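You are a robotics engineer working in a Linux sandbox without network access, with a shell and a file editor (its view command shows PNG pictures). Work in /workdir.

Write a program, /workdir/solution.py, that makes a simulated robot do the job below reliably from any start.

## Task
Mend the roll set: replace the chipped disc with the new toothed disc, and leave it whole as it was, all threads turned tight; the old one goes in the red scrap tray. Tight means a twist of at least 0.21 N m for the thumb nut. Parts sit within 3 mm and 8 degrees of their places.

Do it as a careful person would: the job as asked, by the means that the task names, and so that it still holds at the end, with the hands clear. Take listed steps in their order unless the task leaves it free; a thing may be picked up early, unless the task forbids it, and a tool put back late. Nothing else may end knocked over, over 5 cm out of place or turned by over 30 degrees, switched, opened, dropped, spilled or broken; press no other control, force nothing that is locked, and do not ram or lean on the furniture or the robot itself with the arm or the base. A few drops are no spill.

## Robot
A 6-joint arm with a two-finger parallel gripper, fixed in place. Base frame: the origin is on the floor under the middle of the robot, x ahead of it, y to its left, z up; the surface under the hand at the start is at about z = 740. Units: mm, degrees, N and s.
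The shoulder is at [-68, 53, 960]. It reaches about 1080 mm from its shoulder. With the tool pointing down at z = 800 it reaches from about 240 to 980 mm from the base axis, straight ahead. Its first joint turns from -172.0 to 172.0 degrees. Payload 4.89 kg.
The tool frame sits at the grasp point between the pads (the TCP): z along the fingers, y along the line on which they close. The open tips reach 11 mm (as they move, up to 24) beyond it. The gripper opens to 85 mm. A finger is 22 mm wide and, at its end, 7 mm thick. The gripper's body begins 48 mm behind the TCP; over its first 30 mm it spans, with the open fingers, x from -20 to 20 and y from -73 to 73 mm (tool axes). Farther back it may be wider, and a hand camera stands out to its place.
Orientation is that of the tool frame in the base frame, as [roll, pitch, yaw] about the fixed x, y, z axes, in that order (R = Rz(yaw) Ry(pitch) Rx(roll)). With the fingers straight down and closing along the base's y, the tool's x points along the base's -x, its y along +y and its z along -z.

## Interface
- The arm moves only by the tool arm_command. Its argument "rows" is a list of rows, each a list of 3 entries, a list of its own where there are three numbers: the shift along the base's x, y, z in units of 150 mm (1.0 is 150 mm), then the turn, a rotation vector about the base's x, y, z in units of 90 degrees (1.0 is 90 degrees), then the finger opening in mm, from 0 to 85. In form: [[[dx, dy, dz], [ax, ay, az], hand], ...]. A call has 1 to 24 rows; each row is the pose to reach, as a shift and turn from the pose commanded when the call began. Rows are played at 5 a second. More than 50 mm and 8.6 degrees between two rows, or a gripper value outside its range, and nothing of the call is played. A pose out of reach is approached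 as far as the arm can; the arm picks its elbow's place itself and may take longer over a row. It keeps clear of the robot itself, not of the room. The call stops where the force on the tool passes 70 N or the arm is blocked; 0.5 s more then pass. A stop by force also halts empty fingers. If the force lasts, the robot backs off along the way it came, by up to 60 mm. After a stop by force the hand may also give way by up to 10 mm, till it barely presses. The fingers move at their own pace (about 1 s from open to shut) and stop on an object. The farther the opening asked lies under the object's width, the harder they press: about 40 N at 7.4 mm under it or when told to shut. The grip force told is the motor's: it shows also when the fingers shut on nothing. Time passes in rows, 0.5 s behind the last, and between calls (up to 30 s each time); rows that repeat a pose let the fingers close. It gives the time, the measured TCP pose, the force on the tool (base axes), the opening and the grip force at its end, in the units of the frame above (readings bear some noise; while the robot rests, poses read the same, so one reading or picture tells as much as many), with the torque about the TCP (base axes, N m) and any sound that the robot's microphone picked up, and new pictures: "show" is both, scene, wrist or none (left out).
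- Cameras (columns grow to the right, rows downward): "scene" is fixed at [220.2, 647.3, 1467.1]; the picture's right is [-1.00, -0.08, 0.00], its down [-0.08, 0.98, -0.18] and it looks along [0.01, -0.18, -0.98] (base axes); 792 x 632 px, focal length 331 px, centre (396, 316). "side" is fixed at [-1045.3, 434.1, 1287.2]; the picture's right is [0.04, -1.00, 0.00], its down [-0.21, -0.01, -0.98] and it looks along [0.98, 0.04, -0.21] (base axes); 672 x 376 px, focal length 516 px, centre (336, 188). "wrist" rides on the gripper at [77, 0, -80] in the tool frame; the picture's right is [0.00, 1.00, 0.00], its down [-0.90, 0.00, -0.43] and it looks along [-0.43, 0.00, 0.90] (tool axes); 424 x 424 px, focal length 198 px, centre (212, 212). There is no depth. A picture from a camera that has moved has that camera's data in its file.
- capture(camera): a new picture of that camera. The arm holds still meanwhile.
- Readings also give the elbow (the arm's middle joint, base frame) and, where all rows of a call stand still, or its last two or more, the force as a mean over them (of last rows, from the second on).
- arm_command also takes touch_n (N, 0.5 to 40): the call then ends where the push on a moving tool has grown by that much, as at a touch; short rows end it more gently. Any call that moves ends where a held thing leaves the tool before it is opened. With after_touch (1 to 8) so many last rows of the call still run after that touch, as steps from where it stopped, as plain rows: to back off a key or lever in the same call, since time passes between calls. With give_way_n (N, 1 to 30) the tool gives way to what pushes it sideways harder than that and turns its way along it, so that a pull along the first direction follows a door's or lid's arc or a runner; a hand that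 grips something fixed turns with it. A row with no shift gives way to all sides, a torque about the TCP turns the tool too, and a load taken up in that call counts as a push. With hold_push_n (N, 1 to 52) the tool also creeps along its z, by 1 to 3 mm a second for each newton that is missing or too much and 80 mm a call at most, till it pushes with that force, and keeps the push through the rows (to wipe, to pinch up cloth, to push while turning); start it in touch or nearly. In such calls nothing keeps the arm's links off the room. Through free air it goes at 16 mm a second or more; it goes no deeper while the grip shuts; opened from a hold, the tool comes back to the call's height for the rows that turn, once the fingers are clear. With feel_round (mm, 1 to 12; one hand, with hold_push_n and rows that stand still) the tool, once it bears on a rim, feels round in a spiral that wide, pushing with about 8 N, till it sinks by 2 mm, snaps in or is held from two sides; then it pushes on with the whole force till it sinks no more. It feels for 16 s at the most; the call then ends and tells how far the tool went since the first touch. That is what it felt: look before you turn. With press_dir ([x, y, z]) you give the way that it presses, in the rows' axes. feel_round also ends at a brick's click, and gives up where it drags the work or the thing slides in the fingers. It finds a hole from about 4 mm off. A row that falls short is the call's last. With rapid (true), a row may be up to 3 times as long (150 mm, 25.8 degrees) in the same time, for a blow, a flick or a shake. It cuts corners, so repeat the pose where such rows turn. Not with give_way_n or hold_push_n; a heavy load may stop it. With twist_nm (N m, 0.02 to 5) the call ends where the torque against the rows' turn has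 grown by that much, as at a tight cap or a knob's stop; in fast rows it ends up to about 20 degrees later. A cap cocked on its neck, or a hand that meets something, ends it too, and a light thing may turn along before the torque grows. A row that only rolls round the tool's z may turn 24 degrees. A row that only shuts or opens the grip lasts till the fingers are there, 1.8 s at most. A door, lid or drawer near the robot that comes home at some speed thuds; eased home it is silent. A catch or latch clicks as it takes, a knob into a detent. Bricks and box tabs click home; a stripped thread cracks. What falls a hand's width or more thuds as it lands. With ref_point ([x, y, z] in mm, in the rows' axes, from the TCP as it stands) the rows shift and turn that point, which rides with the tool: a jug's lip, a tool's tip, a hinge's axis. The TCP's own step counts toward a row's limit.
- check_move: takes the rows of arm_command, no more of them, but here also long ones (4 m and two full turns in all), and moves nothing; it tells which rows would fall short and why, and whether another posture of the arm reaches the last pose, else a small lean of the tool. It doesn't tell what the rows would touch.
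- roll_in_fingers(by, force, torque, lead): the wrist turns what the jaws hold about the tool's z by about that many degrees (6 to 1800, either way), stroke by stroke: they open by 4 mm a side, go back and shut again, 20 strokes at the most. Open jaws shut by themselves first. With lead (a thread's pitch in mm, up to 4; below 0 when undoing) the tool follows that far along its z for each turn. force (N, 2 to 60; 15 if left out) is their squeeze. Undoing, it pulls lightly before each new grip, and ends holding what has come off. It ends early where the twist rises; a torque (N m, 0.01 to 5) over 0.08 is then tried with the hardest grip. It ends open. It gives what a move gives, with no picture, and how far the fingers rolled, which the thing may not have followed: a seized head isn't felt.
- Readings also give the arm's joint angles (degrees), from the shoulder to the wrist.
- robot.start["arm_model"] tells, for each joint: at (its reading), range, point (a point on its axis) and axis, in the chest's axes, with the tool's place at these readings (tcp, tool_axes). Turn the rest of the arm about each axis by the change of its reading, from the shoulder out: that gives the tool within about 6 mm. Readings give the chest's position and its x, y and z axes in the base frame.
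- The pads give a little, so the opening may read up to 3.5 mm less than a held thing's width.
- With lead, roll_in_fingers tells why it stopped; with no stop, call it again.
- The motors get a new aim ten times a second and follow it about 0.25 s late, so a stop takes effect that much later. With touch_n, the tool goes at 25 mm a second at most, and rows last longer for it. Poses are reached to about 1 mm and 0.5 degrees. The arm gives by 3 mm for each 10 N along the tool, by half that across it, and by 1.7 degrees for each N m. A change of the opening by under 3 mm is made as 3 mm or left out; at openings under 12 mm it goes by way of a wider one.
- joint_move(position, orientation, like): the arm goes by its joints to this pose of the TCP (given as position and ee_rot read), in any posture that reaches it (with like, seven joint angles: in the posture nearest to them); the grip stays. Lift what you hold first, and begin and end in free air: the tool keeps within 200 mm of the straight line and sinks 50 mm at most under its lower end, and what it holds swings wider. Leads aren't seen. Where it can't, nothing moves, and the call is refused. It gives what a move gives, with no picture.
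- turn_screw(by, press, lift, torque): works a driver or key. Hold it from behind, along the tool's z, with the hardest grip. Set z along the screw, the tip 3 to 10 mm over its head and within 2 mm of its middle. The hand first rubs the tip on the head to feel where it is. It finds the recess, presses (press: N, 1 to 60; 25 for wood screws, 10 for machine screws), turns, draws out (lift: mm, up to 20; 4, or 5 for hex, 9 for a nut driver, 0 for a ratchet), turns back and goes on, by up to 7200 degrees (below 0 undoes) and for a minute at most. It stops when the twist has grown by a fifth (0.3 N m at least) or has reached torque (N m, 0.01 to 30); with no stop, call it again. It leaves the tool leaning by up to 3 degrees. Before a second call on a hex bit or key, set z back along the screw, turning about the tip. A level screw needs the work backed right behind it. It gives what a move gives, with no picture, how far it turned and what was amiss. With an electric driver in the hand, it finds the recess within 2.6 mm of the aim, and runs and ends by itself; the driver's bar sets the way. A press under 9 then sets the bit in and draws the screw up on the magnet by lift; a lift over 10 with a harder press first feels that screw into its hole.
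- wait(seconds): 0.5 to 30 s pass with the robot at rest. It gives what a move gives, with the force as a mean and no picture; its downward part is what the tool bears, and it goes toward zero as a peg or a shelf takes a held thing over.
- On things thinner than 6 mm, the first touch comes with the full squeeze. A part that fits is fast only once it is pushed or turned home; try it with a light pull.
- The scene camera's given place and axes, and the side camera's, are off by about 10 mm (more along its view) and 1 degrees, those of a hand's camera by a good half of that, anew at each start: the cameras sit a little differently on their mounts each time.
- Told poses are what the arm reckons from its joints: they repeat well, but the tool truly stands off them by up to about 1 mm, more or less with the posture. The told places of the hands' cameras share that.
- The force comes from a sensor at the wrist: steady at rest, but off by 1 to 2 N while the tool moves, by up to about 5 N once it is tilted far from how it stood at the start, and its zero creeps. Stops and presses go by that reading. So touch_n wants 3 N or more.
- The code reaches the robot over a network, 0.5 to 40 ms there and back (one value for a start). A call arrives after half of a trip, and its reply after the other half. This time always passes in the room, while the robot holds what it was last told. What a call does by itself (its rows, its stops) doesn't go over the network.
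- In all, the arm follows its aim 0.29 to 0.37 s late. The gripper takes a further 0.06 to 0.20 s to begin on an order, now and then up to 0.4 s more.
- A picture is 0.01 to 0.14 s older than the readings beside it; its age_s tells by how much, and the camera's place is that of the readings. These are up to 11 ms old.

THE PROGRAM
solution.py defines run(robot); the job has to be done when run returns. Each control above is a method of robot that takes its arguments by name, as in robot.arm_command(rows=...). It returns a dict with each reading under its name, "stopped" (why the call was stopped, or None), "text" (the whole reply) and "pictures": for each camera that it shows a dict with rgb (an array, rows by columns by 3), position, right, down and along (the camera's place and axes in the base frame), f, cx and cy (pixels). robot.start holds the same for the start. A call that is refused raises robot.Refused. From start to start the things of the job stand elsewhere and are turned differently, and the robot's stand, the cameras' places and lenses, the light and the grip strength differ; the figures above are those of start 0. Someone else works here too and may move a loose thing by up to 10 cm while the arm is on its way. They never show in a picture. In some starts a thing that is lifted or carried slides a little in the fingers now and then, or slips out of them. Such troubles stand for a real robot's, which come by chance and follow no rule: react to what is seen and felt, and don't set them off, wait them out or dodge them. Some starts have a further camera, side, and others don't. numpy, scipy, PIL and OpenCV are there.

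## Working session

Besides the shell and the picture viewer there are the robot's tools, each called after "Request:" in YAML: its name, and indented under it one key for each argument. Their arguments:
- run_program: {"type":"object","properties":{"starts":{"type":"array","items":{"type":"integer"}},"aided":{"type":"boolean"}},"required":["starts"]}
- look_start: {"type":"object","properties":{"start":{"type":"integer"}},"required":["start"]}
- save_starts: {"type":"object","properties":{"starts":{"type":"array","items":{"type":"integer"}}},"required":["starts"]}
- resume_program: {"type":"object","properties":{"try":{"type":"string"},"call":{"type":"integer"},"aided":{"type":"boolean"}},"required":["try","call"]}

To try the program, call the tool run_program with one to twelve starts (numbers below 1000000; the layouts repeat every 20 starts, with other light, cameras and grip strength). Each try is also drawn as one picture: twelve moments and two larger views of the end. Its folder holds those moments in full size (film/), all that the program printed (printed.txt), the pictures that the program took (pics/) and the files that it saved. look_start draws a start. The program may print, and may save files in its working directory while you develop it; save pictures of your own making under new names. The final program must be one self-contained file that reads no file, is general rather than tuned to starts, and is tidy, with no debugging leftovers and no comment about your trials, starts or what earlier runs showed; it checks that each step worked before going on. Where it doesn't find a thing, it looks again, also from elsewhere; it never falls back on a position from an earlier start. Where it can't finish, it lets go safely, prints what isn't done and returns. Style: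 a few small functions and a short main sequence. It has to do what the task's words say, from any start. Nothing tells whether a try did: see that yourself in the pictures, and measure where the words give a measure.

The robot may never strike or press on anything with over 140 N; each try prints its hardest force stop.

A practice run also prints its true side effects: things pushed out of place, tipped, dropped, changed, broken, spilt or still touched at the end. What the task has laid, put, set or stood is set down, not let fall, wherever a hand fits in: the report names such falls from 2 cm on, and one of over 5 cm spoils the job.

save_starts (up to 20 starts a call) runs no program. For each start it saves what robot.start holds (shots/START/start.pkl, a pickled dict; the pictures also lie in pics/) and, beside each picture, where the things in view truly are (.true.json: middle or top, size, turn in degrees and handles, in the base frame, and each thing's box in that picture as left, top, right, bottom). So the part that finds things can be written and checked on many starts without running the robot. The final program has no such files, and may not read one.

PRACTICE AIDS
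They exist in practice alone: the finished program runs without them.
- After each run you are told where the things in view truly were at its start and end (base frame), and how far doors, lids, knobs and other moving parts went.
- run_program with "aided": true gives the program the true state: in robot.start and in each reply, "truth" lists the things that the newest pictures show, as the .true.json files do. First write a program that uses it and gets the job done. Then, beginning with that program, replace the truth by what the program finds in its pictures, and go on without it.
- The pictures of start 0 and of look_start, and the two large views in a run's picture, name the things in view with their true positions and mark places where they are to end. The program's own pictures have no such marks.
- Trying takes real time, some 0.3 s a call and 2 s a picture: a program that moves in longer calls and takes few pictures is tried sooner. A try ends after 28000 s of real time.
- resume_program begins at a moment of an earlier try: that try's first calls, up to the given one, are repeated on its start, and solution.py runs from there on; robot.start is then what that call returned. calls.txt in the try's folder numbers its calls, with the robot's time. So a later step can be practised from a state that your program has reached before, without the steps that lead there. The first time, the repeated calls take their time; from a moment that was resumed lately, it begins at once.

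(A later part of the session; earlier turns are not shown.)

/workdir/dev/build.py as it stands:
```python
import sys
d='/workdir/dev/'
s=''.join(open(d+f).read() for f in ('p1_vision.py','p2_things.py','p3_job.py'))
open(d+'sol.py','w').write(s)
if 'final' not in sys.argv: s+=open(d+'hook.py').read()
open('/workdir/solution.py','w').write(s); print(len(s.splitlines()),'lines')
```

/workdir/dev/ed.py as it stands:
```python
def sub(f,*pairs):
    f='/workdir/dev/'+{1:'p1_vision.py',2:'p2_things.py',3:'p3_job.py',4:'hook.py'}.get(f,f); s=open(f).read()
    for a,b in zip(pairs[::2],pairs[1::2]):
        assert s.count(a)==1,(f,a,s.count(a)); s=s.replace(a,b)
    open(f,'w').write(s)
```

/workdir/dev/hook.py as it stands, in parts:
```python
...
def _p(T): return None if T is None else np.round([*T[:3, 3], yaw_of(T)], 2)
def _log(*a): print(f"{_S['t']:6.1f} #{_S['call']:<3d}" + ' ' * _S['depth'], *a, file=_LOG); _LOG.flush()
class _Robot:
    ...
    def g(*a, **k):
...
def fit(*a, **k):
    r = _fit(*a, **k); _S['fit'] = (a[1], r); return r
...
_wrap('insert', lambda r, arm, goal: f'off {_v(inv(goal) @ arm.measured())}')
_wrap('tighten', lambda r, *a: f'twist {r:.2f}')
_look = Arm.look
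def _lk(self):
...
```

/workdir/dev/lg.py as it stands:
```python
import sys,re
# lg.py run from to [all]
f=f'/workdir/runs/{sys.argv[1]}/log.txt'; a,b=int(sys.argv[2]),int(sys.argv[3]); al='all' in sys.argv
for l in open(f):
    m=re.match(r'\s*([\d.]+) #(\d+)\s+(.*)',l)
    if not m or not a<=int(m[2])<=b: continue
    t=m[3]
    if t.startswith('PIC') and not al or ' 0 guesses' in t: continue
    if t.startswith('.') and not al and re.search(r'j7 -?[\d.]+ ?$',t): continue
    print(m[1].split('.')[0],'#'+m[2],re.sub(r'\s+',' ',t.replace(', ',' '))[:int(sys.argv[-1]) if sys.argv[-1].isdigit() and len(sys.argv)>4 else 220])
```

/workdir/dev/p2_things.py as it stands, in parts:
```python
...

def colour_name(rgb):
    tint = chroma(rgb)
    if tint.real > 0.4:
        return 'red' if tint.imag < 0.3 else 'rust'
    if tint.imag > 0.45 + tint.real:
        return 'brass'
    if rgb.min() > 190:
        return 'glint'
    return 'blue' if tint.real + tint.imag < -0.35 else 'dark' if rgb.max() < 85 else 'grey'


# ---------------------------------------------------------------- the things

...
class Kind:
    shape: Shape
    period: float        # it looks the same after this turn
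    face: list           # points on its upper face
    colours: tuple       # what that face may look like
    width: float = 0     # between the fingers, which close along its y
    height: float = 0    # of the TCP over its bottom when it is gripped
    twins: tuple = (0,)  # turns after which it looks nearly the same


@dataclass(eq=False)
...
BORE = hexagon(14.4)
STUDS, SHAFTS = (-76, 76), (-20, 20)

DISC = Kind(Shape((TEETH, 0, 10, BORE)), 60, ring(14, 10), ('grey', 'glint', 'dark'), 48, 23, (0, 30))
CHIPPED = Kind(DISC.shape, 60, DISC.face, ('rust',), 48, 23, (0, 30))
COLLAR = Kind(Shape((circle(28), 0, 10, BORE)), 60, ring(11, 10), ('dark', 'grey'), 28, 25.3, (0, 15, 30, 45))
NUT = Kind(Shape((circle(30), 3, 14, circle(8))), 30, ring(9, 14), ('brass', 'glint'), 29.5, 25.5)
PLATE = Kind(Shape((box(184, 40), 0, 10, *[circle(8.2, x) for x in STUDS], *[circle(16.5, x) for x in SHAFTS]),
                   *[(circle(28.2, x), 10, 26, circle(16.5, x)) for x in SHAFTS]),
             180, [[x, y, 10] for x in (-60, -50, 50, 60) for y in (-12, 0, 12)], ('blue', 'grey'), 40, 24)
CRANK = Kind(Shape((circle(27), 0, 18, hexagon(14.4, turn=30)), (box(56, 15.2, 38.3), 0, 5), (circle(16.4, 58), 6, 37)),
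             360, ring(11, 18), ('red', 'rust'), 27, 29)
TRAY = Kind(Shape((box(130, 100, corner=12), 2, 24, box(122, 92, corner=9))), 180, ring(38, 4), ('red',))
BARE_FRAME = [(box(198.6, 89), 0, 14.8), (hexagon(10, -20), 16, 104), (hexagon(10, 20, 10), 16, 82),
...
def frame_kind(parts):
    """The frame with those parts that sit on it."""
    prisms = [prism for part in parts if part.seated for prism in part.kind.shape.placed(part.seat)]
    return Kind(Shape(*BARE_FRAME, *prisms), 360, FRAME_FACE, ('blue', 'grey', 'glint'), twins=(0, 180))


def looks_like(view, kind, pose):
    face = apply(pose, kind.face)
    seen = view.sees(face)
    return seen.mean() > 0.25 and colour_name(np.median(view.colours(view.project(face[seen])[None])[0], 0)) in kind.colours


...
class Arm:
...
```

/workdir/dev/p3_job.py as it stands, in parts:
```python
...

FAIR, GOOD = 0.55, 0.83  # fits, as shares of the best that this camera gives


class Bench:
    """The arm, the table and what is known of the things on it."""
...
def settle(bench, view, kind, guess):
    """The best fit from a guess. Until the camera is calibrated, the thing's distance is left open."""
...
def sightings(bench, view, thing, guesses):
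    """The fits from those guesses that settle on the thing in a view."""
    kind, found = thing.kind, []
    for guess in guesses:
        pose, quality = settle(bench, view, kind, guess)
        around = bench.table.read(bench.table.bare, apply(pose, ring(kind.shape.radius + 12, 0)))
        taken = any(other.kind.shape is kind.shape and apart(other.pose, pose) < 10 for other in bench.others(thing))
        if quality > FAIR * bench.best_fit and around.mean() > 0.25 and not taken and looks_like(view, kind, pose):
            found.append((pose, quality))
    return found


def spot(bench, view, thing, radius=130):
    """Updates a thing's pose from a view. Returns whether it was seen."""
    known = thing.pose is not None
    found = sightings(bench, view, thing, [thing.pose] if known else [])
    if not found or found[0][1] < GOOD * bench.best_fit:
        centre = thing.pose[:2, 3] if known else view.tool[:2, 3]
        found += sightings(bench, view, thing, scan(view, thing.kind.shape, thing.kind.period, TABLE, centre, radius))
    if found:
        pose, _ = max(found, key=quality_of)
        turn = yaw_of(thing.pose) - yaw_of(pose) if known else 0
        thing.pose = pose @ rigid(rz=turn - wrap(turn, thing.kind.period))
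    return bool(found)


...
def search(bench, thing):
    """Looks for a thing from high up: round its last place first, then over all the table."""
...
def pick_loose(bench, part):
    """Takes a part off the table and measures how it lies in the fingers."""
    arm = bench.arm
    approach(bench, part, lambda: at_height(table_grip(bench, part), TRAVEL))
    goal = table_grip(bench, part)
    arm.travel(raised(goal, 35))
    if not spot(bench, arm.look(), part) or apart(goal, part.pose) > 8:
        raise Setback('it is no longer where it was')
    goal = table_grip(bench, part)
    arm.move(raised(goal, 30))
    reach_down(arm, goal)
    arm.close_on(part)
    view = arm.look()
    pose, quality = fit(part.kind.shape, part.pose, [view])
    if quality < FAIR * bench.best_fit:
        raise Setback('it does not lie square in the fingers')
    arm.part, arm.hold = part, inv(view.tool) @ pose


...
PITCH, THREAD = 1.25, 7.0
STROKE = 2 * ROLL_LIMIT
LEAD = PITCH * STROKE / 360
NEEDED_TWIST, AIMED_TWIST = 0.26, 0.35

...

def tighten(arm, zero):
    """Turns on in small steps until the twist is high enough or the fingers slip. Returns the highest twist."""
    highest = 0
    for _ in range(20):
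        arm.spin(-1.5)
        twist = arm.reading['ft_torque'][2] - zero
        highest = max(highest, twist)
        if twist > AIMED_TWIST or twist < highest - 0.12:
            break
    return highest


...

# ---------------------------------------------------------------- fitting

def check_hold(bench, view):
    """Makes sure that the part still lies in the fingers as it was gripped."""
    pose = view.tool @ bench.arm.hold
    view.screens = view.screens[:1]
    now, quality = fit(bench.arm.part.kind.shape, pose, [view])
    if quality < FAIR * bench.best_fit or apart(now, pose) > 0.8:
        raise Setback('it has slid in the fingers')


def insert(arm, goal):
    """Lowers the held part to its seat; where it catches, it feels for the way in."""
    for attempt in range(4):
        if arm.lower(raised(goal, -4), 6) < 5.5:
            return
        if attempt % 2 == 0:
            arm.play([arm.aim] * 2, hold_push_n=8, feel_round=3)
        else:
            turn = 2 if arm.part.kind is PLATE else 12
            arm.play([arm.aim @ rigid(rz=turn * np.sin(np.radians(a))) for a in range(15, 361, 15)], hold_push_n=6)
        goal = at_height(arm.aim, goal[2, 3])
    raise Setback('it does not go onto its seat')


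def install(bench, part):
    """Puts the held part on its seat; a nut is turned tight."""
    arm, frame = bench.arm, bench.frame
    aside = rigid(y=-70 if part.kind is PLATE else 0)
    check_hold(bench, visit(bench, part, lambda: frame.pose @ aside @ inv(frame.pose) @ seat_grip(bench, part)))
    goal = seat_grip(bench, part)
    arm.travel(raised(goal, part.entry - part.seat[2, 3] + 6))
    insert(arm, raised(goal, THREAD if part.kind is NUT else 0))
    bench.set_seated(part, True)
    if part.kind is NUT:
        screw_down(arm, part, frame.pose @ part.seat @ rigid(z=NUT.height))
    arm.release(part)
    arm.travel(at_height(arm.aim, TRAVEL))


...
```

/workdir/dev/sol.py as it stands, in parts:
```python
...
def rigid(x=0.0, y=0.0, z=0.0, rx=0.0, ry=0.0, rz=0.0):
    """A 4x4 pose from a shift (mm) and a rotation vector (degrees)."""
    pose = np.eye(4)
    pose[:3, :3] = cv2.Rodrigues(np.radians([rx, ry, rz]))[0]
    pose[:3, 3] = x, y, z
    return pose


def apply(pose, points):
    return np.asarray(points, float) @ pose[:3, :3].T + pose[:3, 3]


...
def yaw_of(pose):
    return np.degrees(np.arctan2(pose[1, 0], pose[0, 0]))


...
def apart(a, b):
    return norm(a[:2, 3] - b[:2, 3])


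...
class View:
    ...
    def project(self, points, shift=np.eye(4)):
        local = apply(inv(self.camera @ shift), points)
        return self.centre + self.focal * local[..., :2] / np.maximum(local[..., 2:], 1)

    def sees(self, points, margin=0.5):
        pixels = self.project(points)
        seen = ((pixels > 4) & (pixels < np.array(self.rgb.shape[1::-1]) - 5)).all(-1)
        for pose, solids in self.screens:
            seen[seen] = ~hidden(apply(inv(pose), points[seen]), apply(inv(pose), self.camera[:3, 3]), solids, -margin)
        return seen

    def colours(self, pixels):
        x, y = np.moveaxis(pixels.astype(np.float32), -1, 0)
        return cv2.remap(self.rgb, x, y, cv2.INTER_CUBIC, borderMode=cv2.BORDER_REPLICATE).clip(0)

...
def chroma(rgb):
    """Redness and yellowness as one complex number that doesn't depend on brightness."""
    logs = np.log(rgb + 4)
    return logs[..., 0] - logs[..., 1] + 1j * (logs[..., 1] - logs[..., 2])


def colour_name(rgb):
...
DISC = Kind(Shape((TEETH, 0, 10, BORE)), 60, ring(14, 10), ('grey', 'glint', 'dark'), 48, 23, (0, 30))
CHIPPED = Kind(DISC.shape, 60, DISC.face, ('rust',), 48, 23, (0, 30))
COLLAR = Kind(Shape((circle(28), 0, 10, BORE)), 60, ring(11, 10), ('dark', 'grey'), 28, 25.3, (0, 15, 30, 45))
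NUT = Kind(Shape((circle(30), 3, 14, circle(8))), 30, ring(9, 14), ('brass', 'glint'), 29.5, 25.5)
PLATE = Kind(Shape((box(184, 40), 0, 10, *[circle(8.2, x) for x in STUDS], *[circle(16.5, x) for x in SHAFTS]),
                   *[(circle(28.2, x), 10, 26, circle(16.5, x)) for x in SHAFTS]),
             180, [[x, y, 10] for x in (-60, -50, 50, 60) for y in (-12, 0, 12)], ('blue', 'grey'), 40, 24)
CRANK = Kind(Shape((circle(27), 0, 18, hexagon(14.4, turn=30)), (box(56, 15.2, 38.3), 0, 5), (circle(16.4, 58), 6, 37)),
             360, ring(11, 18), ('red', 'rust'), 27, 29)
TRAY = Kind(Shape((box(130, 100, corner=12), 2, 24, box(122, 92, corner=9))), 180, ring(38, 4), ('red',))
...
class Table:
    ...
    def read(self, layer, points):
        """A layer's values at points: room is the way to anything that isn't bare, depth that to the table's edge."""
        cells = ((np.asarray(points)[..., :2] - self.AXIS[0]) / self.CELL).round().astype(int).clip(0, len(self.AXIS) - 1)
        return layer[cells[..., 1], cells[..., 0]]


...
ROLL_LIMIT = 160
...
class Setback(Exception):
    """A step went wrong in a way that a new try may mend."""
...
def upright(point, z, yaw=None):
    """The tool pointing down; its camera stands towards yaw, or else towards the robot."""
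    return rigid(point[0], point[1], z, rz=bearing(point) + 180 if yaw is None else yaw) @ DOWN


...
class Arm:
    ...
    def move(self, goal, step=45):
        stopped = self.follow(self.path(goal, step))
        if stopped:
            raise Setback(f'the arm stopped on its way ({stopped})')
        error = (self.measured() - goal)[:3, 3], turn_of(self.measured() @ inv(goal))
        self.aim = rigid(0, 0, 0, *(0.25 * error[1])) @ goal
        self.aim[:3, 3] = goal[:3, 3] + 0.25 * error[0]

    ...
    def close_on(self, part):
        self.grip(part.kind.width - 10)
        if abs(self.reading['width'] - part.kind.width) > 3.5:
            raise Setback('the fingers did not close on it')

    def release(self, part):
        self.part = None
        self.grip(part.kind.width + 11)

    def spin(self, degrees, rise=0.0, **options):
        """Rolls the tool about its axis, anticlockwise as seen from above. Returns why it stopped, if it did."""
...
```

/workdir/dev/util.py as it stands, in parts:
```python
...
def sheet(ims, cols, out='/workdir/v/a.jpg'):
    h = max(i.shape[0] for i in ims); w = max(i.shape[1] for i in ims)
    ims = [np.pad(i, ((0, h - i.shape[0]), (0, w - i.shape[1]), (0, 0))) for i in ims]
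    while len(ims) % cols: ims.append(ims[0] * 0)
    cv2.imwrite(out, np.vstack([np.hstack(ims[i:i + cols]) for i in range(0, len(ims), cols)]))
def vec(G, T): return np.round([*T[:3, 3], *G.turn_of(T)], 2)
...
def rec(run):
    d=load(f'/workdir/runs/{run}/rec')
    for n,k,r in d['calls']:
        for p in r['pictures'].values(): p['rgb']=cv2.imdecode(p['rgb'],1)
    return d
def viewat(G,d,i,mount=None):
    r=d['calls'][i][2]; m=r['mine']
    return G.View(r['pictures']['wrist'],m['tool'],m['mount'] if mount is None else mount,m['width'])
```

```bash
cd /workdir/dev; python3 lg.py 013_start26 0 36 170 | head -40; echo; for s in 4 10 11; do echo == $s; grep -E "= calibrate|= insert|= tighten|SETBACK|on_seat|> search" ../runs/013_start$s/log.txt | sed -E 's/ +/ /g; s/^ ?[0-9.]+ //' | cut -c1-150; done
```

```text
0 #0 > survey
5 #7 = sightings roll frame 3 guesses 0.60 [389.12 375.41 734.41 -24.62]
27 #9 = sightings roll frame 1 guesses last moved [ -0.4 -5.79 -14.23 0. 0. -3.2 ] q 0.20
27 #9 = sightings roll frame 2 guesses last moved [ 1.9 1.79 -7.41 0. 0. -0.47] q 0.17
27 #9 > search roll frame
39 #11 = sightings roll frame 1 guesses 0.50 [391.54 378.46 736. -24.61]
43 #13 = sightings roll frame 1 guesses last moved [-0.29 -6.17 -9.64 0. 0. -0.05] q 0.39
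43 #13 = sightings roll frame 2 guesses last moved [ 2.67 2.92 -10.19 0. 0. -0.45] q 0.17
43 #13 > search roll frame
55 #15 = sightings roll frame 1 guesses last moved [ -1.08 -3.15 -10.53 0. 0. 0.08] q 0.39
55 #15 = sightings roll frame 2 guesses last moved [ 2.09 3.94 -12.07 0. 0. 0.3 ] q 0.19
69 #17 = sightings roll frame 1 guesses last moved [ 0.74 -6.39 -9.76 0. 0. -2.84] q 0.20
69 #17 = sightings roll frame 5 guesses last moved [-14.48 -0.55 13.22 0. 0. 1.13] q 0.18
92 #19 = sightings roll frame 1 guesses last moved [ 3.48 4.7 6.59 0. 0. -1.12] q 0.22
92 #19 = sightings roll frame 2 guesses 0.59 [382.23 374.88 737.83 -24.59]
107 #21 = sightings roll frame 1 guesses last moved [-4.43 -2.48 -6.38 0. 0. 0.53] q 0.14
107 #21 = sightings roll frame 2 guesses last moved [ 2.76 3.12 -10.11 0. 0. -0.96] q 0.18
107 #21 > search roll frame
118 #23 = sightings roll frame 1 guesses 0.50 [391.16 378. 736.06 -24.61]
122 #25 = sightings roll frame 1 guesses 0.52 [393.16 381.28 736.31 -24.5 ]
126 #27 = sightings roll frame 1 guesses 0.54 [392.19 381.92 737.81 -24.46]
131 #29 = sightings roll frame 1 guesses last moved [ 1.33 -3.16 -10.97 0. 0. -0.29] q 0.39
131 #29 = sightings roll frame 1 guesses last moved [ 1.1 -2.83 -12.04 0. 0. -0.7 ] q 0.37
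131 #29 > search roll frame
140 #31 = sightings roll frame 1 guesses 0.53 [391.59 378.68 736.42 -24.64]
144 #33 = sightings roll frame 1 guesses last moved [ 1.88 -5.99 -9.63 0. 0. 0.08] q 0.36
144 #33 = sightings roll frame 1 guesses last moved [ 4.57 -4.93 -13.24 0. 0. -0.55] q 0.36
144 #33 > search roll frame
153 #35 = sightings roll frame 1 guesses 0.52 [390.86 378.34 736.62 -24.65]

== 4
#18 = calibrate mount [-0.02 0.56 1.73 0.47 -0.41 -0.51] frame [501.28 647.65 740. 0. 0. -41.46] best 0.62
#20 = on_seat hand crank True rel 1.01 dz -0.2 colour True
#35 = on_seat left thumb nut True rel 0.92 dz 0.7 colour False
#79 = on_seat right thumb nut True rel 1.13 dz 0.8 colour False
#123 = on_seat bearing plate True rel 0.86 dz 0.6 colour True
#138 = on_seat upper disc True rel 0.84 dz -0.0 colour True
#153 = on_seat spacing collar True rel 0.89 dz 0.2 colour True
#168 = on_seat chipped disc True rel 0.76 dz -0.5 colour True
#199 = insert off [-0.36 -0.22 0.25 0.3 0.24 -0.26]
#217 = insert off [ 0.03 -0.44 0.31 0.21 -0.04 0.09]
#236 = insert off [-0.46 -0.67 0.09 -0.14 -0.11 0.09]
#255 = insert off [ 0.01 -0.13 -0.27 0.1 -0.14 0.03]
#273 = insert off [-0.51 0.18 -0.54 -0.02 -0.02 0.14]
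#311 = tighten twist 0.39
#317 > search left thumb nut
#321 > search left thumb nut
#327 > search left thumb nut
#331 > search left thumb nut
#333 !! SETBACK pick_loose the left thumb nut is not seen from close by
#333 !! SETBACK pick_loose the left thumb nut is not seen from close by
#336 = on_seat left thumb nut False rel 0.22 dz -1.8 colour False
#338 > search left thumb nut
#342 > search left thumb nut
#346 > search left thumb nut
#350 > search left thumb nut
#354 !! SETBACK pick_loose the left thumb nut is not seen from close by
#354 !! SETBACK pick_loose the left thumb nut is not seen from close by
#357 = on_seat left thumb nut False rel 0.21 dz -2.0 colour False
#361 > search left thumb nut
#365 > search left thumb nut
#382 = insert off [-0.62 -0.25 -0.3 -0.17 0.02 -0.14]
#427 = tighten twist 0.39
#445 = insert off [-0.17 -0.03 0.41 -0.06 0.15 -0.28]
#450 = on_seat hand crank True rel 0.98 dz -0.8 colour True
#452 = on_seat left thumb nut True rel 1.10 dz 0.6 colour False
#454 = on_seat right thumb nut True rel 1.07 dz 1.1 colour False
#456 = on_seat bearing plate True rel 0.64 dz -0.2 colour True
== 10
#20 = calibrate mount [-0.18 2.48 8. 0.19 -0.35 -0.12] frame [557.02 503.21 740. 0. 0. -42.54] best 0.74
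#22 = on_seat hand crank True rel 0.99 dz -0.2 colour True
#37 = on_seat left thumb nut True rel 1.01 dz 0.1 colour True
#82 = on_seat right thumb nut True rel 1.03 dz 0.8 colour True
#126 = on_seat bearing plate True rel 0.91 dz -0.5 colour True
#141 = on_seat upper disc True rel 0.83 dz -0.9 colour True
#156 = on_seat spacing collar True rel 0.90 dz -1.5 colour True
#171 = on_seat chipped disc True rel 0.74 dz -0.1 colour True
#202 = insert off [-0.05 -0.71 0.1 -0.19 -0.05 -0.28]
#220 = insert off [ 0.27 -0.74 0.15 0.05 -0.14 -0.01]
#239 = insert off [-0.19 -0.25 -0.04 0.04 0.18 0.04]
#258 = insert off [ 0.01 0.02 -0.29 0.09 -0.01 -0.16]
#276 = insert off [ 0.01 0.09 -0.42 -0.02 0.04 -0.08]
#315 = tighten twist 0.39
#333 = insert off [-0.46 0. -0.57 -0.06 0.07 -0.05]
#371 = tighten twist 0.44
#389 = insert off [ 0.02 -0.04 -0.07 0.02 0.15 -0.02]
#394 = on_seat hand crank True rel 0.97 dz -1.1 colour True
#396 = on_seat left thumb nut True rel 1.02 dz 0.5 colour True
#398 = on_seat right thumb nut True rel 0.94 dz 0.7 colour True
#400 = on_seat bearing plate True rel 0.69 dz 0.4 colour True
== 11
#17 > search roll frame
#21 > search roll frame
#28 = calibrate mount [ 1.47 -0.27 -6.11 0.75 0.41 -0.14] frame [598.31 460.07 740. 0. 0. -57. ] best 0.78
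#30 = on_seat hand crank True rel 0.90 dz -0.2 colour True
#45 = on_seat left thumb nut True rel 0.92 dz 0.5 colour True
#89 = on_seat right thumb nut True rel 0.98 dz -0.0 colour True
#134 = on_seat bearing plate True rel 0.97 dz -0.8 colour True
#149 = on_seat upper disc True rel 0.88 dz -0.7 colour True
#164 = on_seat spacing collar True rel 0.80 dz -1.2 colour True
#179 = on_seat chipped disc True rel 0.76 dz -1.1 colour True
#184 !! SETBACK pick_seated it slipped from the fingers
#188 = on_seat chipped disc True rel 0.76 dz -0.9 colour True
#190 = on_seat chipped disc True rel 0.77 dz -1.0 colour True
#221 = insert off [ 0.26 -0.12 -0.2 -0.14 -0.16 0.11]
#239 = insert off [-0.14 -0.07 0.12 0.2 0.03 -0.19]
#258 = insert off [ 0.14 -0.52 -0.1 0.11 0.02 0.11]
#273 > search roll frame
#277 > search roll frame
#281 > search roll frame
#285 > search roll frame
#289 > search roll frame
#291 !! SETBACK install the roll frame is not seen from close by
#314 = insert off [ 0.05 -0.72 -0.02 -0.03 -0.1 0.11]
#332 = insert off [ 0.14 -0.48 -0.82 -0.05 -0.02 0.08]
#369 = tighten twist 0.20
#376 = tighten twist 0.38
#394 = insert off [-0.51 -0.62 -0.42 0.09 -0.05 -0.02]
#437 = tighten twist 0.37
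#455 = insert off [-0.24 -0.52 -0.06 -0.09 -0.2 0.06]
#460 = on_seat hand crank True rel 0.92 dz 0.1 colour True
#462 = on_seat left thumb nut True rel 0.89 dz 1.1 colour True
#464 = on_seat right thumb nut True rel 0.97 dz -0.2 colour True
#466 > search roll frame
#470 = on_seat bearing plate True rel 0.85 dz -0.5 colour True
```

```bash
cd /workdir/dev; cat > t14.py <<'E'
from util import *; import sol as G; from sol import *
import re
np.set_printoptions(precision=2)
def col(v,kind,p):
    face=apply(p,kind.face); seen=v.sees(face)
    if not seen.any(): return 'unseen'
    c=np.median(v.colours(v.project(face[seen])[None])[0],0); t=chroma(c)
    return f'{seen.mean():.2f} {c.round()} {t.real:.2f} {t.imag:.2f} {colour_name(c)}'
d=rec('013_start26')
class R: start=d['start']
b=Bench(R); ims=[]
for i in (8,10,12,14,28):
    v=viewat(G,d,i); p,q=settle(b,v,b.frame.kind,rigid(392,380,737,rz=-24.6)); print(i,vec(G,p),round(q,2),col(v,b.frame.kind,p))
ims.append(v.rgb[:,:,::-1].astype('u1'))
d=rec('013_start4'); 
for i in (34,316,318,320):
    v=viewat(G,d,i); ts=[t for t in d['calls'][i-1][2]['truth'] if t['name']=='thumb nut']
    for t in ts:
        p,q=fit(NUT.shape,rigid(*t['centre'][:2],t['centre'][2]-7),[v]); print(i,t['centre'],round(q,2),col(v,NUT,p))
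    if i==316: ims.append(v.rgb[:,:,::-1].astype('u1'))
d=rec('013_start11'); F=rigid(598.31,460.07,740,rz=-57)
for i in (16,272,465):
    v=viewat(G,d,i); print(i,col(v,b.frame.kind,F)); ims.append(v.rgb[:,:,::-1].astype('u1'))
sheet(ims,3)
E
python3 t14.py; python3 lg.py 013_start11 270 276 200;python3 lg.py 013_start11 464 467 200; python3 lg.py 013_start11 180 187 all 330
```

```text
8 [393.64 381.23 735.68   0.     0.   -24.56] 0.52 1.00 [74. 80. 83.] -0.07 -0.03 dark
10 [391.61 378.52 735.82   0.     0.   -24.62] 0.5 1.00 [86. 88. 89.] -0.03 -0.00 grey
12 [393.27 381.25 735.67   0.     0.   -24.54] 0.53 1.00 [75. 82. 80.] -0.09 0.03 dark
14 [391.77 378.5  736.39   0.     0.   -24.51] 0.52 1.00 [79. 78. 81.] 0.01 -0.03 dark
28 [393.   382.05 734.9    0.     0.   -24.58] 0.55 1.00 [77. 78. 69.] -0.02 0.12 dark
34 [445.0, 699.0, 814.0] 0.63 1.00 [249. 238. 158.] 0.05 0.40 grey
34 [559.0, 598.0, 814.0] 0.0 unseen
316 [441.0, 489.0, 747.0] 0.78 1.00 [255. 255. 176.] 0.00 0.36 grey
316 [558.0, 597.0, 814.0] 0.61 1.00 [172. 129.  44.] 0.28 1.01 brass
318 [441.0, 489.0, 747.0] 0.74 1.00 [255. 253. 135.] 0.01 0.62 brass
318 [558.0, 597.0, 814.0] 0.48 1.00 [178. 136.  53.] 0.26 0.91 brass
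320 [441.0, 489.0, 747.0] 0.75 1.00 [255. 255. 165.] -0.00 0.43 grey
320 [558.0, 597.0, 814.0] 0.6 1.00 [169. 127.  43.] 0.28 1.02 brass
16 1.00 [86. 65. 82.] 0.26 -0.22 grey
272 1.00 [58. 75. 82.] -0.23 -0.10 dark
465 1.00 [79. 84. 85.] -0.05 -0.02 grey
531 #270 = pick_loose bearing plate hold [ 0.02 0.05 -23.6 0.07 0.13 -0.14] moved [ 0.21 -0.57 0. 0. 0. 0.15] q 0.82
531 #270 > install bearing plate
536 #273 = sightings roll frame 1 guesses last moved [-0.06 -0.03 0. 0. 0. 0.13] q 0.44
536 #273 = sightings roll frame 3 guesses last moved [ 0.29 -0.28 0. 0. 0. -0.03] q 0.04
536 #273 > search roll frame
543 #275 = sightings roll frame 1 guesses 0.80 [597.6 459.63 740. -56.96]
855 #464 = sightings roll frame 1 guesses 0.80 [597.66 459.03 740. -56.85]
855 #464 = on_seat right thumb nut True rel 0.97 dz -0.2 colour True
858 #466 = sightings roll frame 1 guesses last moved [-0.17 0.09 0. 0. 0. -0.03] q 0.64
858 #466 = sightings roll frame 1 guesses last moved [-0.18 0.09 0. 0. 0. -0.48] q 0.64
858 #466 > search roll frame
403 #180 . 1 [608.7 444.2 900.5] [-180.0 -0.1 -47.1] F [-0.2 0.3 -0.2] T -0.01 w 60.5 0.1 j7 -104.9 
404 #181 . 2 [608.9 443.5 821.0] [-180.0 0.0 -47.1] F [-0.2 -0.2 0.5] T 0.02 w 60.5 0.1 j7 -104.9 
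406 #182 . 6 {'touch_n': 5} [608.7 443.3 799.1] [-180.0 0.0 -47.1] F [0.1 0.3 0.4] T 0.0 w 60.5 0.0 j7 -104.9 
407 #183 . 1 [608.7 443.4 799.2] [-180.0 -0.1 -47.1] F [0.0 0.2 0.7] T 0.0 w 48.0 29.7 j7 -104.9 
409 #184 . 13 {'touch_n': 25} [608.9 443.3 834.7] [-180.0 -0.1 -47.1] F [0.1 0.0 0.0] T -0.01 w 38.4 0.0 j7 -104.9 stopped in row 10: the held thing left the tool; the commanded pose is now the measured on
409 #184 !! SETBACK pick_seated it slipped from the fingers
409 #184 > recover chipped disc
411 #185 . 1 [608.9 443.4 834.8] [-180.0 -0.1 -47.1] F [0.1 -0.1 -0.1] T -0.02 w 59.2 0.0 j7 -104.9 
412 #186 . 4 [608.8 443.2 899.8] [-180.0 -0.1 -47.1] F [-0.1 -0.1 -0.1] T -0.02 w 59.2 0.0 j7 -104.9 
413 #187 . 1 [608.8 443.2 900.0] [-180.0 -0.1 -47.1] F [0.1 -0.1 -0.4] T -0.02 w 59.2 0.0 j7 -104.9 
```

View /workdir/v/a.jpg

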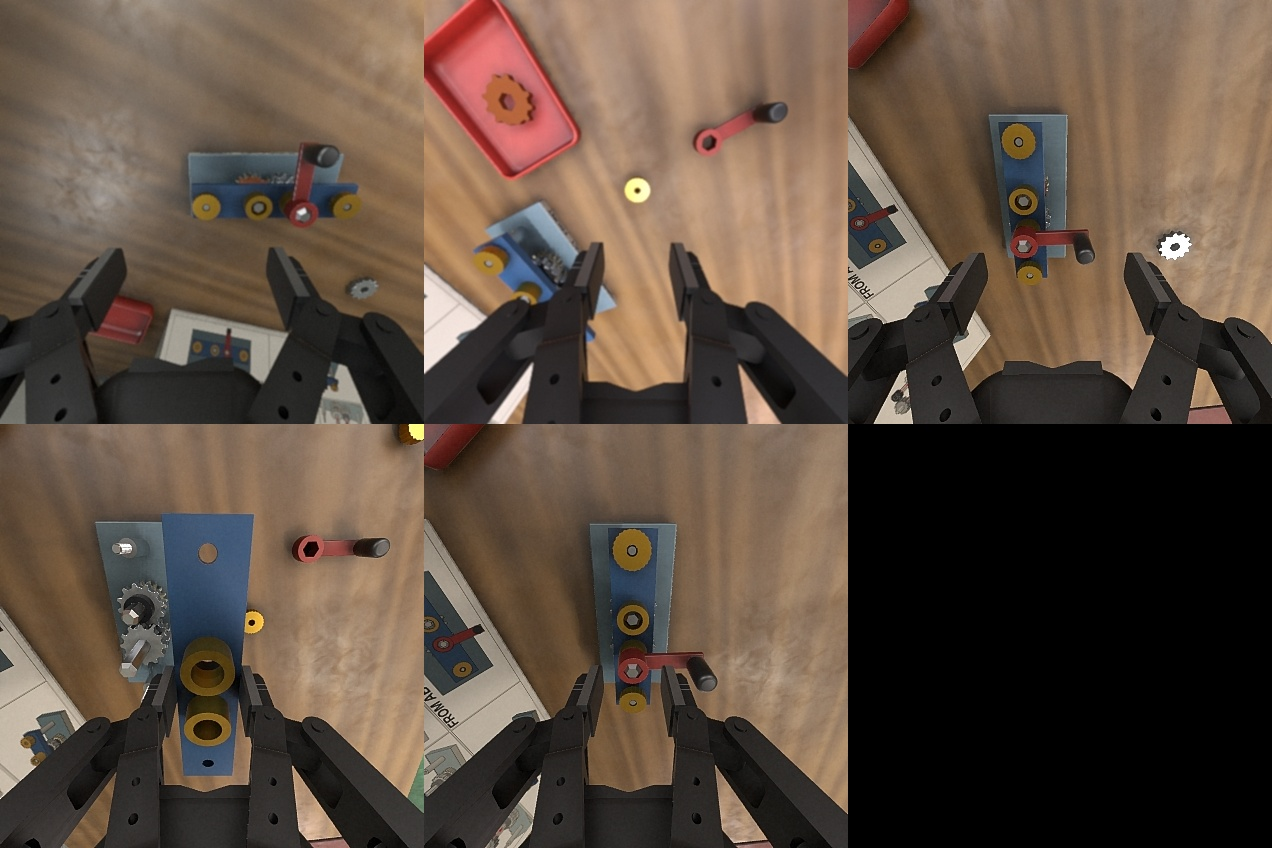

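```bash
cd /workdir/dev; cat > t15.py <<'E'
from util import *; import sol as G; from sol import *
import re,collections,sys
np.set_printoptions(precision=2)
K={'hand crank':CRANK,'left thumb nut':NUT,'right thumb nut':NUT,'bearing plate':PLATE,'upper disc':DISC,'new disc':DISC,'spacing collar':COLLAR,'chipped disc':CHIPPED,'scrap tray':TRAY}
N={CRANK:'crank',NUT:'nut',PLATE:'plate',DISC:'disc',COLLAR:'collar',CHIPPED:'chipped',TRAY:'tray'}
out=collections.defaultdict(list)
for run in sys.argv[1:]:
    d=rec(run); log=open(f'/workdir/runs/{run}/log.txt').read().split('\n'); known={}; cal=False
    for l in log:
        if '= calibrate' in l: cal=True; best=float(l.split('best')[1]) if 'best' in l else .74
        m=re.search(r'= sightings ([a-z ]+) \d+ guesses (\d\.\d+) \[(.*?)\]',l)
        if m and m[1] in K: x=[float(a) for a in m[3].split()]; known[m[1]]=rigid(*x[:2],740,rz=x[3])
        m=re.search(r'> (install|scrap) ([a-z ]+)',l)
        if m: known.pop(m[2],None)
        if 'PIC' in l and cal:
            v=viewat(G,d,int(l.split('PIC')[1]))
            if v.tool[2,3]<790: continue
            for n,p in known.items():
                k=K[n]; face=apply(p,k.face)
                if v.sees(apply(p,k.shape.points),3).mean()<.95 or apart(p,v.camera)>170: continue
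                p2,q=fit(k.shape,p,[v]); face=apply(p2,k.face)
                if apart(p,p2)>4 and k is not TRAY: continue
                c=np.median(v.colours(v.project(face)[None])[0],0); t=chroma(c); out[N[k]].append([t.real,t.imag,t.imag-t.real,c.max(),q/best])
for n,a in out.items():
    a=np.array(a); print(n,len(a),'min',a.min(0),'p5',np.percentile(a,5,0),'max',a.max(0))
E
python3 t15.py 012_start2 012_start33 013_start4 013_start10 013_start11
```

```text
crank 65 min [ 0.42 -0.05 -0.85 80.76  0.91] p5 [  0.43   0.    -0.79 131.6    0.96] max [  0.97   0.16  -0.39 253.77   1.17]
nut 126 min [-0.33 -0.3   0.03 98.17  0.05] p5 [ -0.     0.31   0.3  116.07   0.84] max [  0.36   1.23   0.91 255.01   1.33]
tray 10 min [  0.57   0.01  -0.7  141.3    0.62] p5 [  0.58   0.01  -0.68 141.53   0.64] max [  0.81   0.12  -0.56 223.8    0.91]
disc 36 min [ -0.02  -0.04  -0.05 106.06   0.19] p5 [ -0.02  -0.04  -0.04 117.83   1.02] max [  0.09   0.1    0.06 255.     1.3 ]
collar 12 min [-0.03 -0.13 -0.12 44.56  1.13] p5 [-0.03 -0.11 -0.11 44.71  1.15] max [  0.09   0.02  -0.01 102.01   1.34]
plate 9 min [ -0.27  -0.26  -0.08 113.71   1.09] p5 [ -0.26  -0.26  -0.08 118.55   1.1 ] max [ -0.07  -0.14   0.01 202.66   1.28]
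```

```bash
cd /workdir/dev; python3 - <<'E'
from ed import sub
s=open('p2_things.py').read()
a=s.index('def colour_name'); b=s.index('# ---------------------------------------------------------------- the things')
s=s[:a]+s[b:]; open('p2_things.py','w').write(s)
sub(2,"    colours: tuple       # what that face may look like\n","    colour: tuple        # that face's chroma, and how far it may be off\n",
"    twins: tuple = (0,)  # turns after which it looks nearly the same\n","    twins: tuple = (0,)  # turns after which it looks nearly the same\n    fair: float = 0.55   # the least fit that counts, as a share of the best that the camera gives\n",
"STUDS, SHAFTS = (-76, 76), (-20, 20)\n","STUDS, SHAFTS = (-76, 76), (-20, 20)\nSTEEL, BLUE, BRASS = (0, 0.25), (-0.2 - 0.15j, 0.55), (0.1 + 0.8j, 0.58)\nRED, RUST = (0.7 + 0.05j, 0.45), (0.7 + 0.6j, 0.6)\n",
"('grey', 'glint', 'dark')","STEEL","('rust',)","RUST","('dark', 'grey')","STEEL","('brass', 'glint')","BRASS","('blue', 'grey'), 40, 24)","BLUE, 40, 24, fair=0.45)",
"('red', 'rust')","RED","('red',))","RED, fair=0.45)","('blue', 'grey', 'glint'), twins=(0, 180))","BLUE, twins=(0, 180), fair=0.42)",
'''    face = apply(pose, kind.face)
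    seen = view.sees(face)
    return seen.mean() > 0.25 and colour_name(np.median(view.colours(view.project(face[seen])[None])[0], 0)) in kind.colours
''','''    """Whether enough of a thing's upper face is in view, and has its colour or glints."""
    face = apply(pose, kind.face)
    seen = view.sees(face)
    if seen.mean() < 0.25:
        return False
    rgb = np.median(view.colours(view.project(face[seen])[None])[0], 0)
    return rgb.min() > 200 or abs(chroma(rgb) - kind.colour[0]) < kind.colour[1]
''')
sub(3,"FAIR, GOOD = 0.55, 0.83  # fits, as shares of the best that this camera gives\n\n\n","",
"if quality > FAIR * bench.best_fit and around","if quality > kind.fair * bench.best_fit and around",
"found[0][1] < GOOD * bench.best_fit","found[0][1] < 0.83 * bench.best_fit",
"    if quality < FAIR * bench.best_fit:\n","    if quality < part.kind.fair * bench.best_fit:\n",
'''    pose = view.tool @ bench.arm.hold
    view.screens = view.screens[:1]
    now, quality = fit(bench.arm.part.kind.shape, pose, [view])
    if quality < FAIR * bench.best_fit or''','''    kind, pose = bench.arm.part.kind, view.tool @ bench.arm.hold
    view.screens = view.screens[:1]
    now, quality = fit(kind.shape, pose, [view])
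    if quality < kind.fair * bench.best_fit or''')
sub(4,"_look = Arm.look","""_ll = looks_like
def looks_like(view, kind, pose):
    r = _ll(view, kind, pose); face = apply(pose, kind.face); seen = view.sees(face)
    if not r and seen.mean() >= .25:
        c = np.median(view.colours(view.project(face[seen])[None])[0], 0); _log('  colour refused', kind.colour[0], _p(pose), c.round(), np.round(chroma(c), 2))
    return r
_look = Arm.look""")
E
python3 build.py; cat > t16.py <<'E'
from util import *; import sol as G; from sol import *
import re
for run in ('012_start33','012_start2','013_start4','013_start10','013_start11'):
    d=rec(run); log=open(f'/workdir/runs/{run}/log.txt').read().split('\n')
    ci=[i for i,l in enumerate(log) if '= calibrate' in l][0]
    F=rigid(*[float(x) for x in re.findall(r'-?\d+\.\d*',log[ci].split('frame')[1])][:6])
    i=[[int(m.split('PIC')[1]) for m in log[i:] if 'PIC' in m][0] for i,l in enumerate(log) if '> pick_seated chipped' in l][0]
    v=viewat(G,d,i); face=apply(F@rigid(20,0,36),CHIPPED.face); c=np.median(v.colours(v.project(face)[None])[0],0); print(c.round(),np.round(chroma(c),2))
E
python3 t16.py; sed -n 1,12p p3_job.py; python3 lg.py 013_start11 362 377 all 200 | cut -c1-200
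```

```text
1064 lines
[168.  96.  56.] (0.55+0.51j)
[130.  77.  45.] (0.5+0.5j)
[155.  87.  52.] (0.56+0.49j)
[145.  76.  39.] (0.62+0.62j)
[138.  83.  45.] (0.5+0.57j)


# ---------------------------------------------------------------- finding things

class Bench:
    """The arm, the table and what is known of the things on it."""

    def __init__(self, robot):
        self.arm, self.table = Arm(robot), Table()
        self.calibrated, self.best_fit = False, 0.6
        self.covers = [Thing('hand crank', CRANK, rigid(-20, 0, 83, rz=-90), 104),
                       Thing('left thumb nut', NUT, rigid(-76, 0, 67), 80),
692 #362 . 14 {'twist_nm': 0.15} [638.9 395.6 832.4] [180.0 -0.2 43.4] F [-0.2 0.3 0.4] T 0.02 w 29.6 29.8 j7 159.9 
693 #363 . 1 [638.9 395.6 832.4] [180.0 -0.2 43.3] F [-0.1 -0.3 0.4] T -0.01 w 40.8 0.0 j7 160.0 
697 #364 . 14 [638.6 395.7 832.3] [-179.9 0.0 3.7] F [0.2 0.4 0.3] T -0.01 w 40.8 0.0 j7 -160.4 
698 #365 . 1 [638.7 395.6 832.5] [-179.9 0.0 3.6] F [0.0 0.0 0.2] T -0.01 w 40.8 0.0 j7 -160.3 
699 #366 . 1 [638.8 395.7 833.7] [-179.8 0.0 3.6] F [0.0 0.8 1.3] T 0.01 w 28.8 28.1 j7 -160.3 
702 #367 . 14 {'twist_nm': 0.15} [639.3 395.5 832.1] [-179.9 0.2 106.5] F [-0.1 -0.1 0.9] T -0.41 w 29.6 31.1 j7 96.9 stopped in row 13: the torque grew by the amount asked; the commanded pose is now 
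703 #368 . 1 [639.3 395.5 832.0] [-179.9 0.2 108.6] F [0.5 -0.1 0.1] T 0.19 w 29.6 29.1 j7 94.8 
705 #369 . 1 [639.3 395.5 831.8] [-179.9 0.2 106.6] F [0.4 0.4 -0.2] T 0.05 w 29.6 28.3 j7 96.7 
705 #369 = tighten twist 0.20
707 #370 . 1 [639.6 395.5 833.0] [-179.9 0.2 106.6] F [0.1 0.4 0.2] T 0.0 w 40.3 0.1 j7 96.7 
710 #371 . 12 [639.4 395.5 832.9] [180.0 0.1 3.0] F [-0.1 0.0 0.3] T -0.01 w 40.3 0.1 j7 -159.7 
711 #372 . 1 [639.4 395.4 832.9] [180.0 0.1 2.9] F [-0.5 0.0 0.1] T 0.0 w 40.3 0.0 j7 -159.6 
712 #373 . 1 [639.4 396.0 833.1] [-179.9 0.1 2.9] F [0.1 3.0 1.0] T 0.0 w 29.6 30.0 j7 -159.7 
713 #374 . 14 {'twist_nm': 0.15} [639.8 395.8 831.7] [-179.9 0.1 1.9] F [1.8 1.8 0.5] T -0.21 w 29.6 30.3 j7 -158.6 stopped in row 2: the torque grew by the amount asked; the commanded pose is now the
715 #375 . 1 [639.7 395.8 831.7] [-179.9 0.1 1.7] F [0.1 -0.3 -2.7] T 0.29 w 29.6 29.9 j7 -158.4 
716 #376 . 1 [639.8 395.8 831.7] [-179.9 0.1 0.3] F [0.6 -0.2 -3.4] T 0.38 w 29.6 30.0 j7 -157.0 
716 #376 = tighten twist 0.38
718 #377 . 1 [639.8 395.8 832.8] [-179.9 0.1 -0.2] F [0.3 0.2 0.2] T 0.0 w 40.8 0.0 j7 -156.5 
```

```bash
cd /workdir/dev; python3 - <<'E'
from ed import sub
s=open('p3_job.py').read()
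a=s.index('def tighten'); b=s.index('# ---------------------------------------------------------------- fitting')
s=s[:a]+'''def tighten(arm, zero, aim):
    """Turns on in small steps. Returns whether the twist reached the aim before the fingers slipped."""
    highest = 0
    for _ in range(20):
        arm.spin(-1.5)
        twist = arm.reading['ft_torque'][2] - zero
        if twist > aim or twist < highest - 0.12:
            break
        highest = max(highest, twist)
    return twist > aim


def screw_down(arm, nut, home):
    """Runs a nut down its thread and turns it tight; home is the TCP's place with the nut on its seat."""
    aim = AIMED_TWIST
    for stroke in range(16):
        left = max(THREAD - stroke * LEAD, 0)
        arm.release(nut)
        arm.spin(arm.reading['joint angles'][-1] + ROLL_LIMIT)
        arm.move(upright(home, home[2] + left, yaw_of(arm.aim)))
        zero = arm.reading['ft_torque'][2]
        arm.close_on(nut)
        snug = arm.spin(-STROKE, -min(LEAD + 0.7, left), twist_nm=0.15)
        if snug and arm.reading['joint angles'][-1] < ROLL_LIMIT - 20:
            if not tighten(arm, zero, aim):
                aim = max(aim - 0.025, LEAST_TWIST)
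            elif left > 2 * LEAD:
                raise Setback('it binds on its thread')
            else:
                return
    raise Setback('it does not turn tight')


'''+s[b:]
open('p3_job.py','w').write(s)
sub(3,"NEEDED_TWIST, AIMED_TWIST = 0.26, 0.35","LEAST_TWIST, AIMED_TWIST = 0.26, 0.35","screw_down(arm, part, frame.pose @ part.seat @ rigid(z=NUT.height))","screw_down(arm, part, apply(frame.pose @ part.seat, [0, 0, NUT.height]))")
sub(2,"(0.7 + 0.6j, 0.6)","(0.6 + 0.55j, 0.5)")
sub(4,"lambda r, *a: f'twist {r:.2f}'","lambda r, arm, zero, aim: f'{r} twist {arm.reading[\"ft_torque\"][2] - zero:.2f}'")
E
python3 build.py; cat > sm.py <<'E'
import sys,re,glob
# sm.py RUNPREFIX : one short summary a start
for f in sorted(glob.glob(f'/workdir/runs/{sys.argv[1]}_start*/log.txt')):
    L=open(f).read().split('\n'); g=lambda p:[l for l in L if re.search(p,l)]
    cal=g('= calibrate'); num=lambda l:re.search(r'#\d+',l)[0]
    ins=[max(abs(float(x)) for x in l.split('[')[1].split()[:2]) for l in g(r'= insert')]
    seat=[float(l.split('rel')[1].split()[0]) for l in g('on_seat.*True rel')]
    print(f.split('/')[3],'best',cal[-1].split('best')[1] if cal else None,'ins',ins,'feel',len(g('feel_round')),'wiggle',len(g(r"'hold_push_n': 6")),'tw',[l.split('tighten ')[1].replace(' twist','') for l in g('= tighten')],'seat',min(seat or [0]),'end',L[-2].split()[0] if len(L)>1 else '')
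    ev=[num(l)+' '+re.sub(r'\s+',' ',l.split(num(l))[1])[:70] for l in g('> search|SETBACK|sound|heard')]
    ev=[e for i,e in enumerate(ev) if not(i and 'SETBACK' in e and e.split()[0]==ev[i-1].split()[0])]
    if ev: print('    ',' |'.join(ev[:8]), '...' if len(ev)>8 else '')
E
python3 sm.py 013
```

```text
1068 lines
013_start10 best  0.74 ins [0.71, 0.74, 0.25, 0.02, 0.09, 0.46, 0.04] feel 0 wiggle 0 tw ['twist 0.39', 'twist 0.44'] seat 0.69 end 745.0
013_start11 best  0.78 ins [0.26, 0.14, 0.52, 0.72, 0.48, 0.62, 0.52] feel 0 wiggle 0 tw ['twist 0.20', 'twist 0.38', 'twist 0.37'] seat 0.76 end 873.2
     #17  > search roll frame |#21  > search roll frame |#184  !! SETBACK pick_seated it slipped from the fingers |#273  > search roll frame |#277  > search roll frame |#281  > search roll frame |#285  > search roll frame |#289  > search roll frame ...
013_start26 best None ins [] feel 0 wiggle 0 tw [] seat 0 end 870.5
     #9  > search roll frame |#13  > search roll frame |#21  > search roll frame |#29  > search roll frame |#33  > search roll frame |#37  > search roll frame |#41  > search roll frame |#45  > search roll frame ...
013_start4 best  0.62 ins [0.36, 0.44, 0.67, 0.13, 0.51, 0.62, 0.17] feel 0 wiggle 0 tw ['twist 0.39', 'twist 0.39'] seat 0.64 end 809.7
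     #317  > search left thumb nut |#321  > search left thumb nut |#327  > search left thumb nut |#331  > search left thumb nut |#333  !! SETBACK pick_loose the left thumb nut is not seen from close by |#338  > search left thumb nut |#342  > search left thumb nut |#346  > search left thumb nut ...
```

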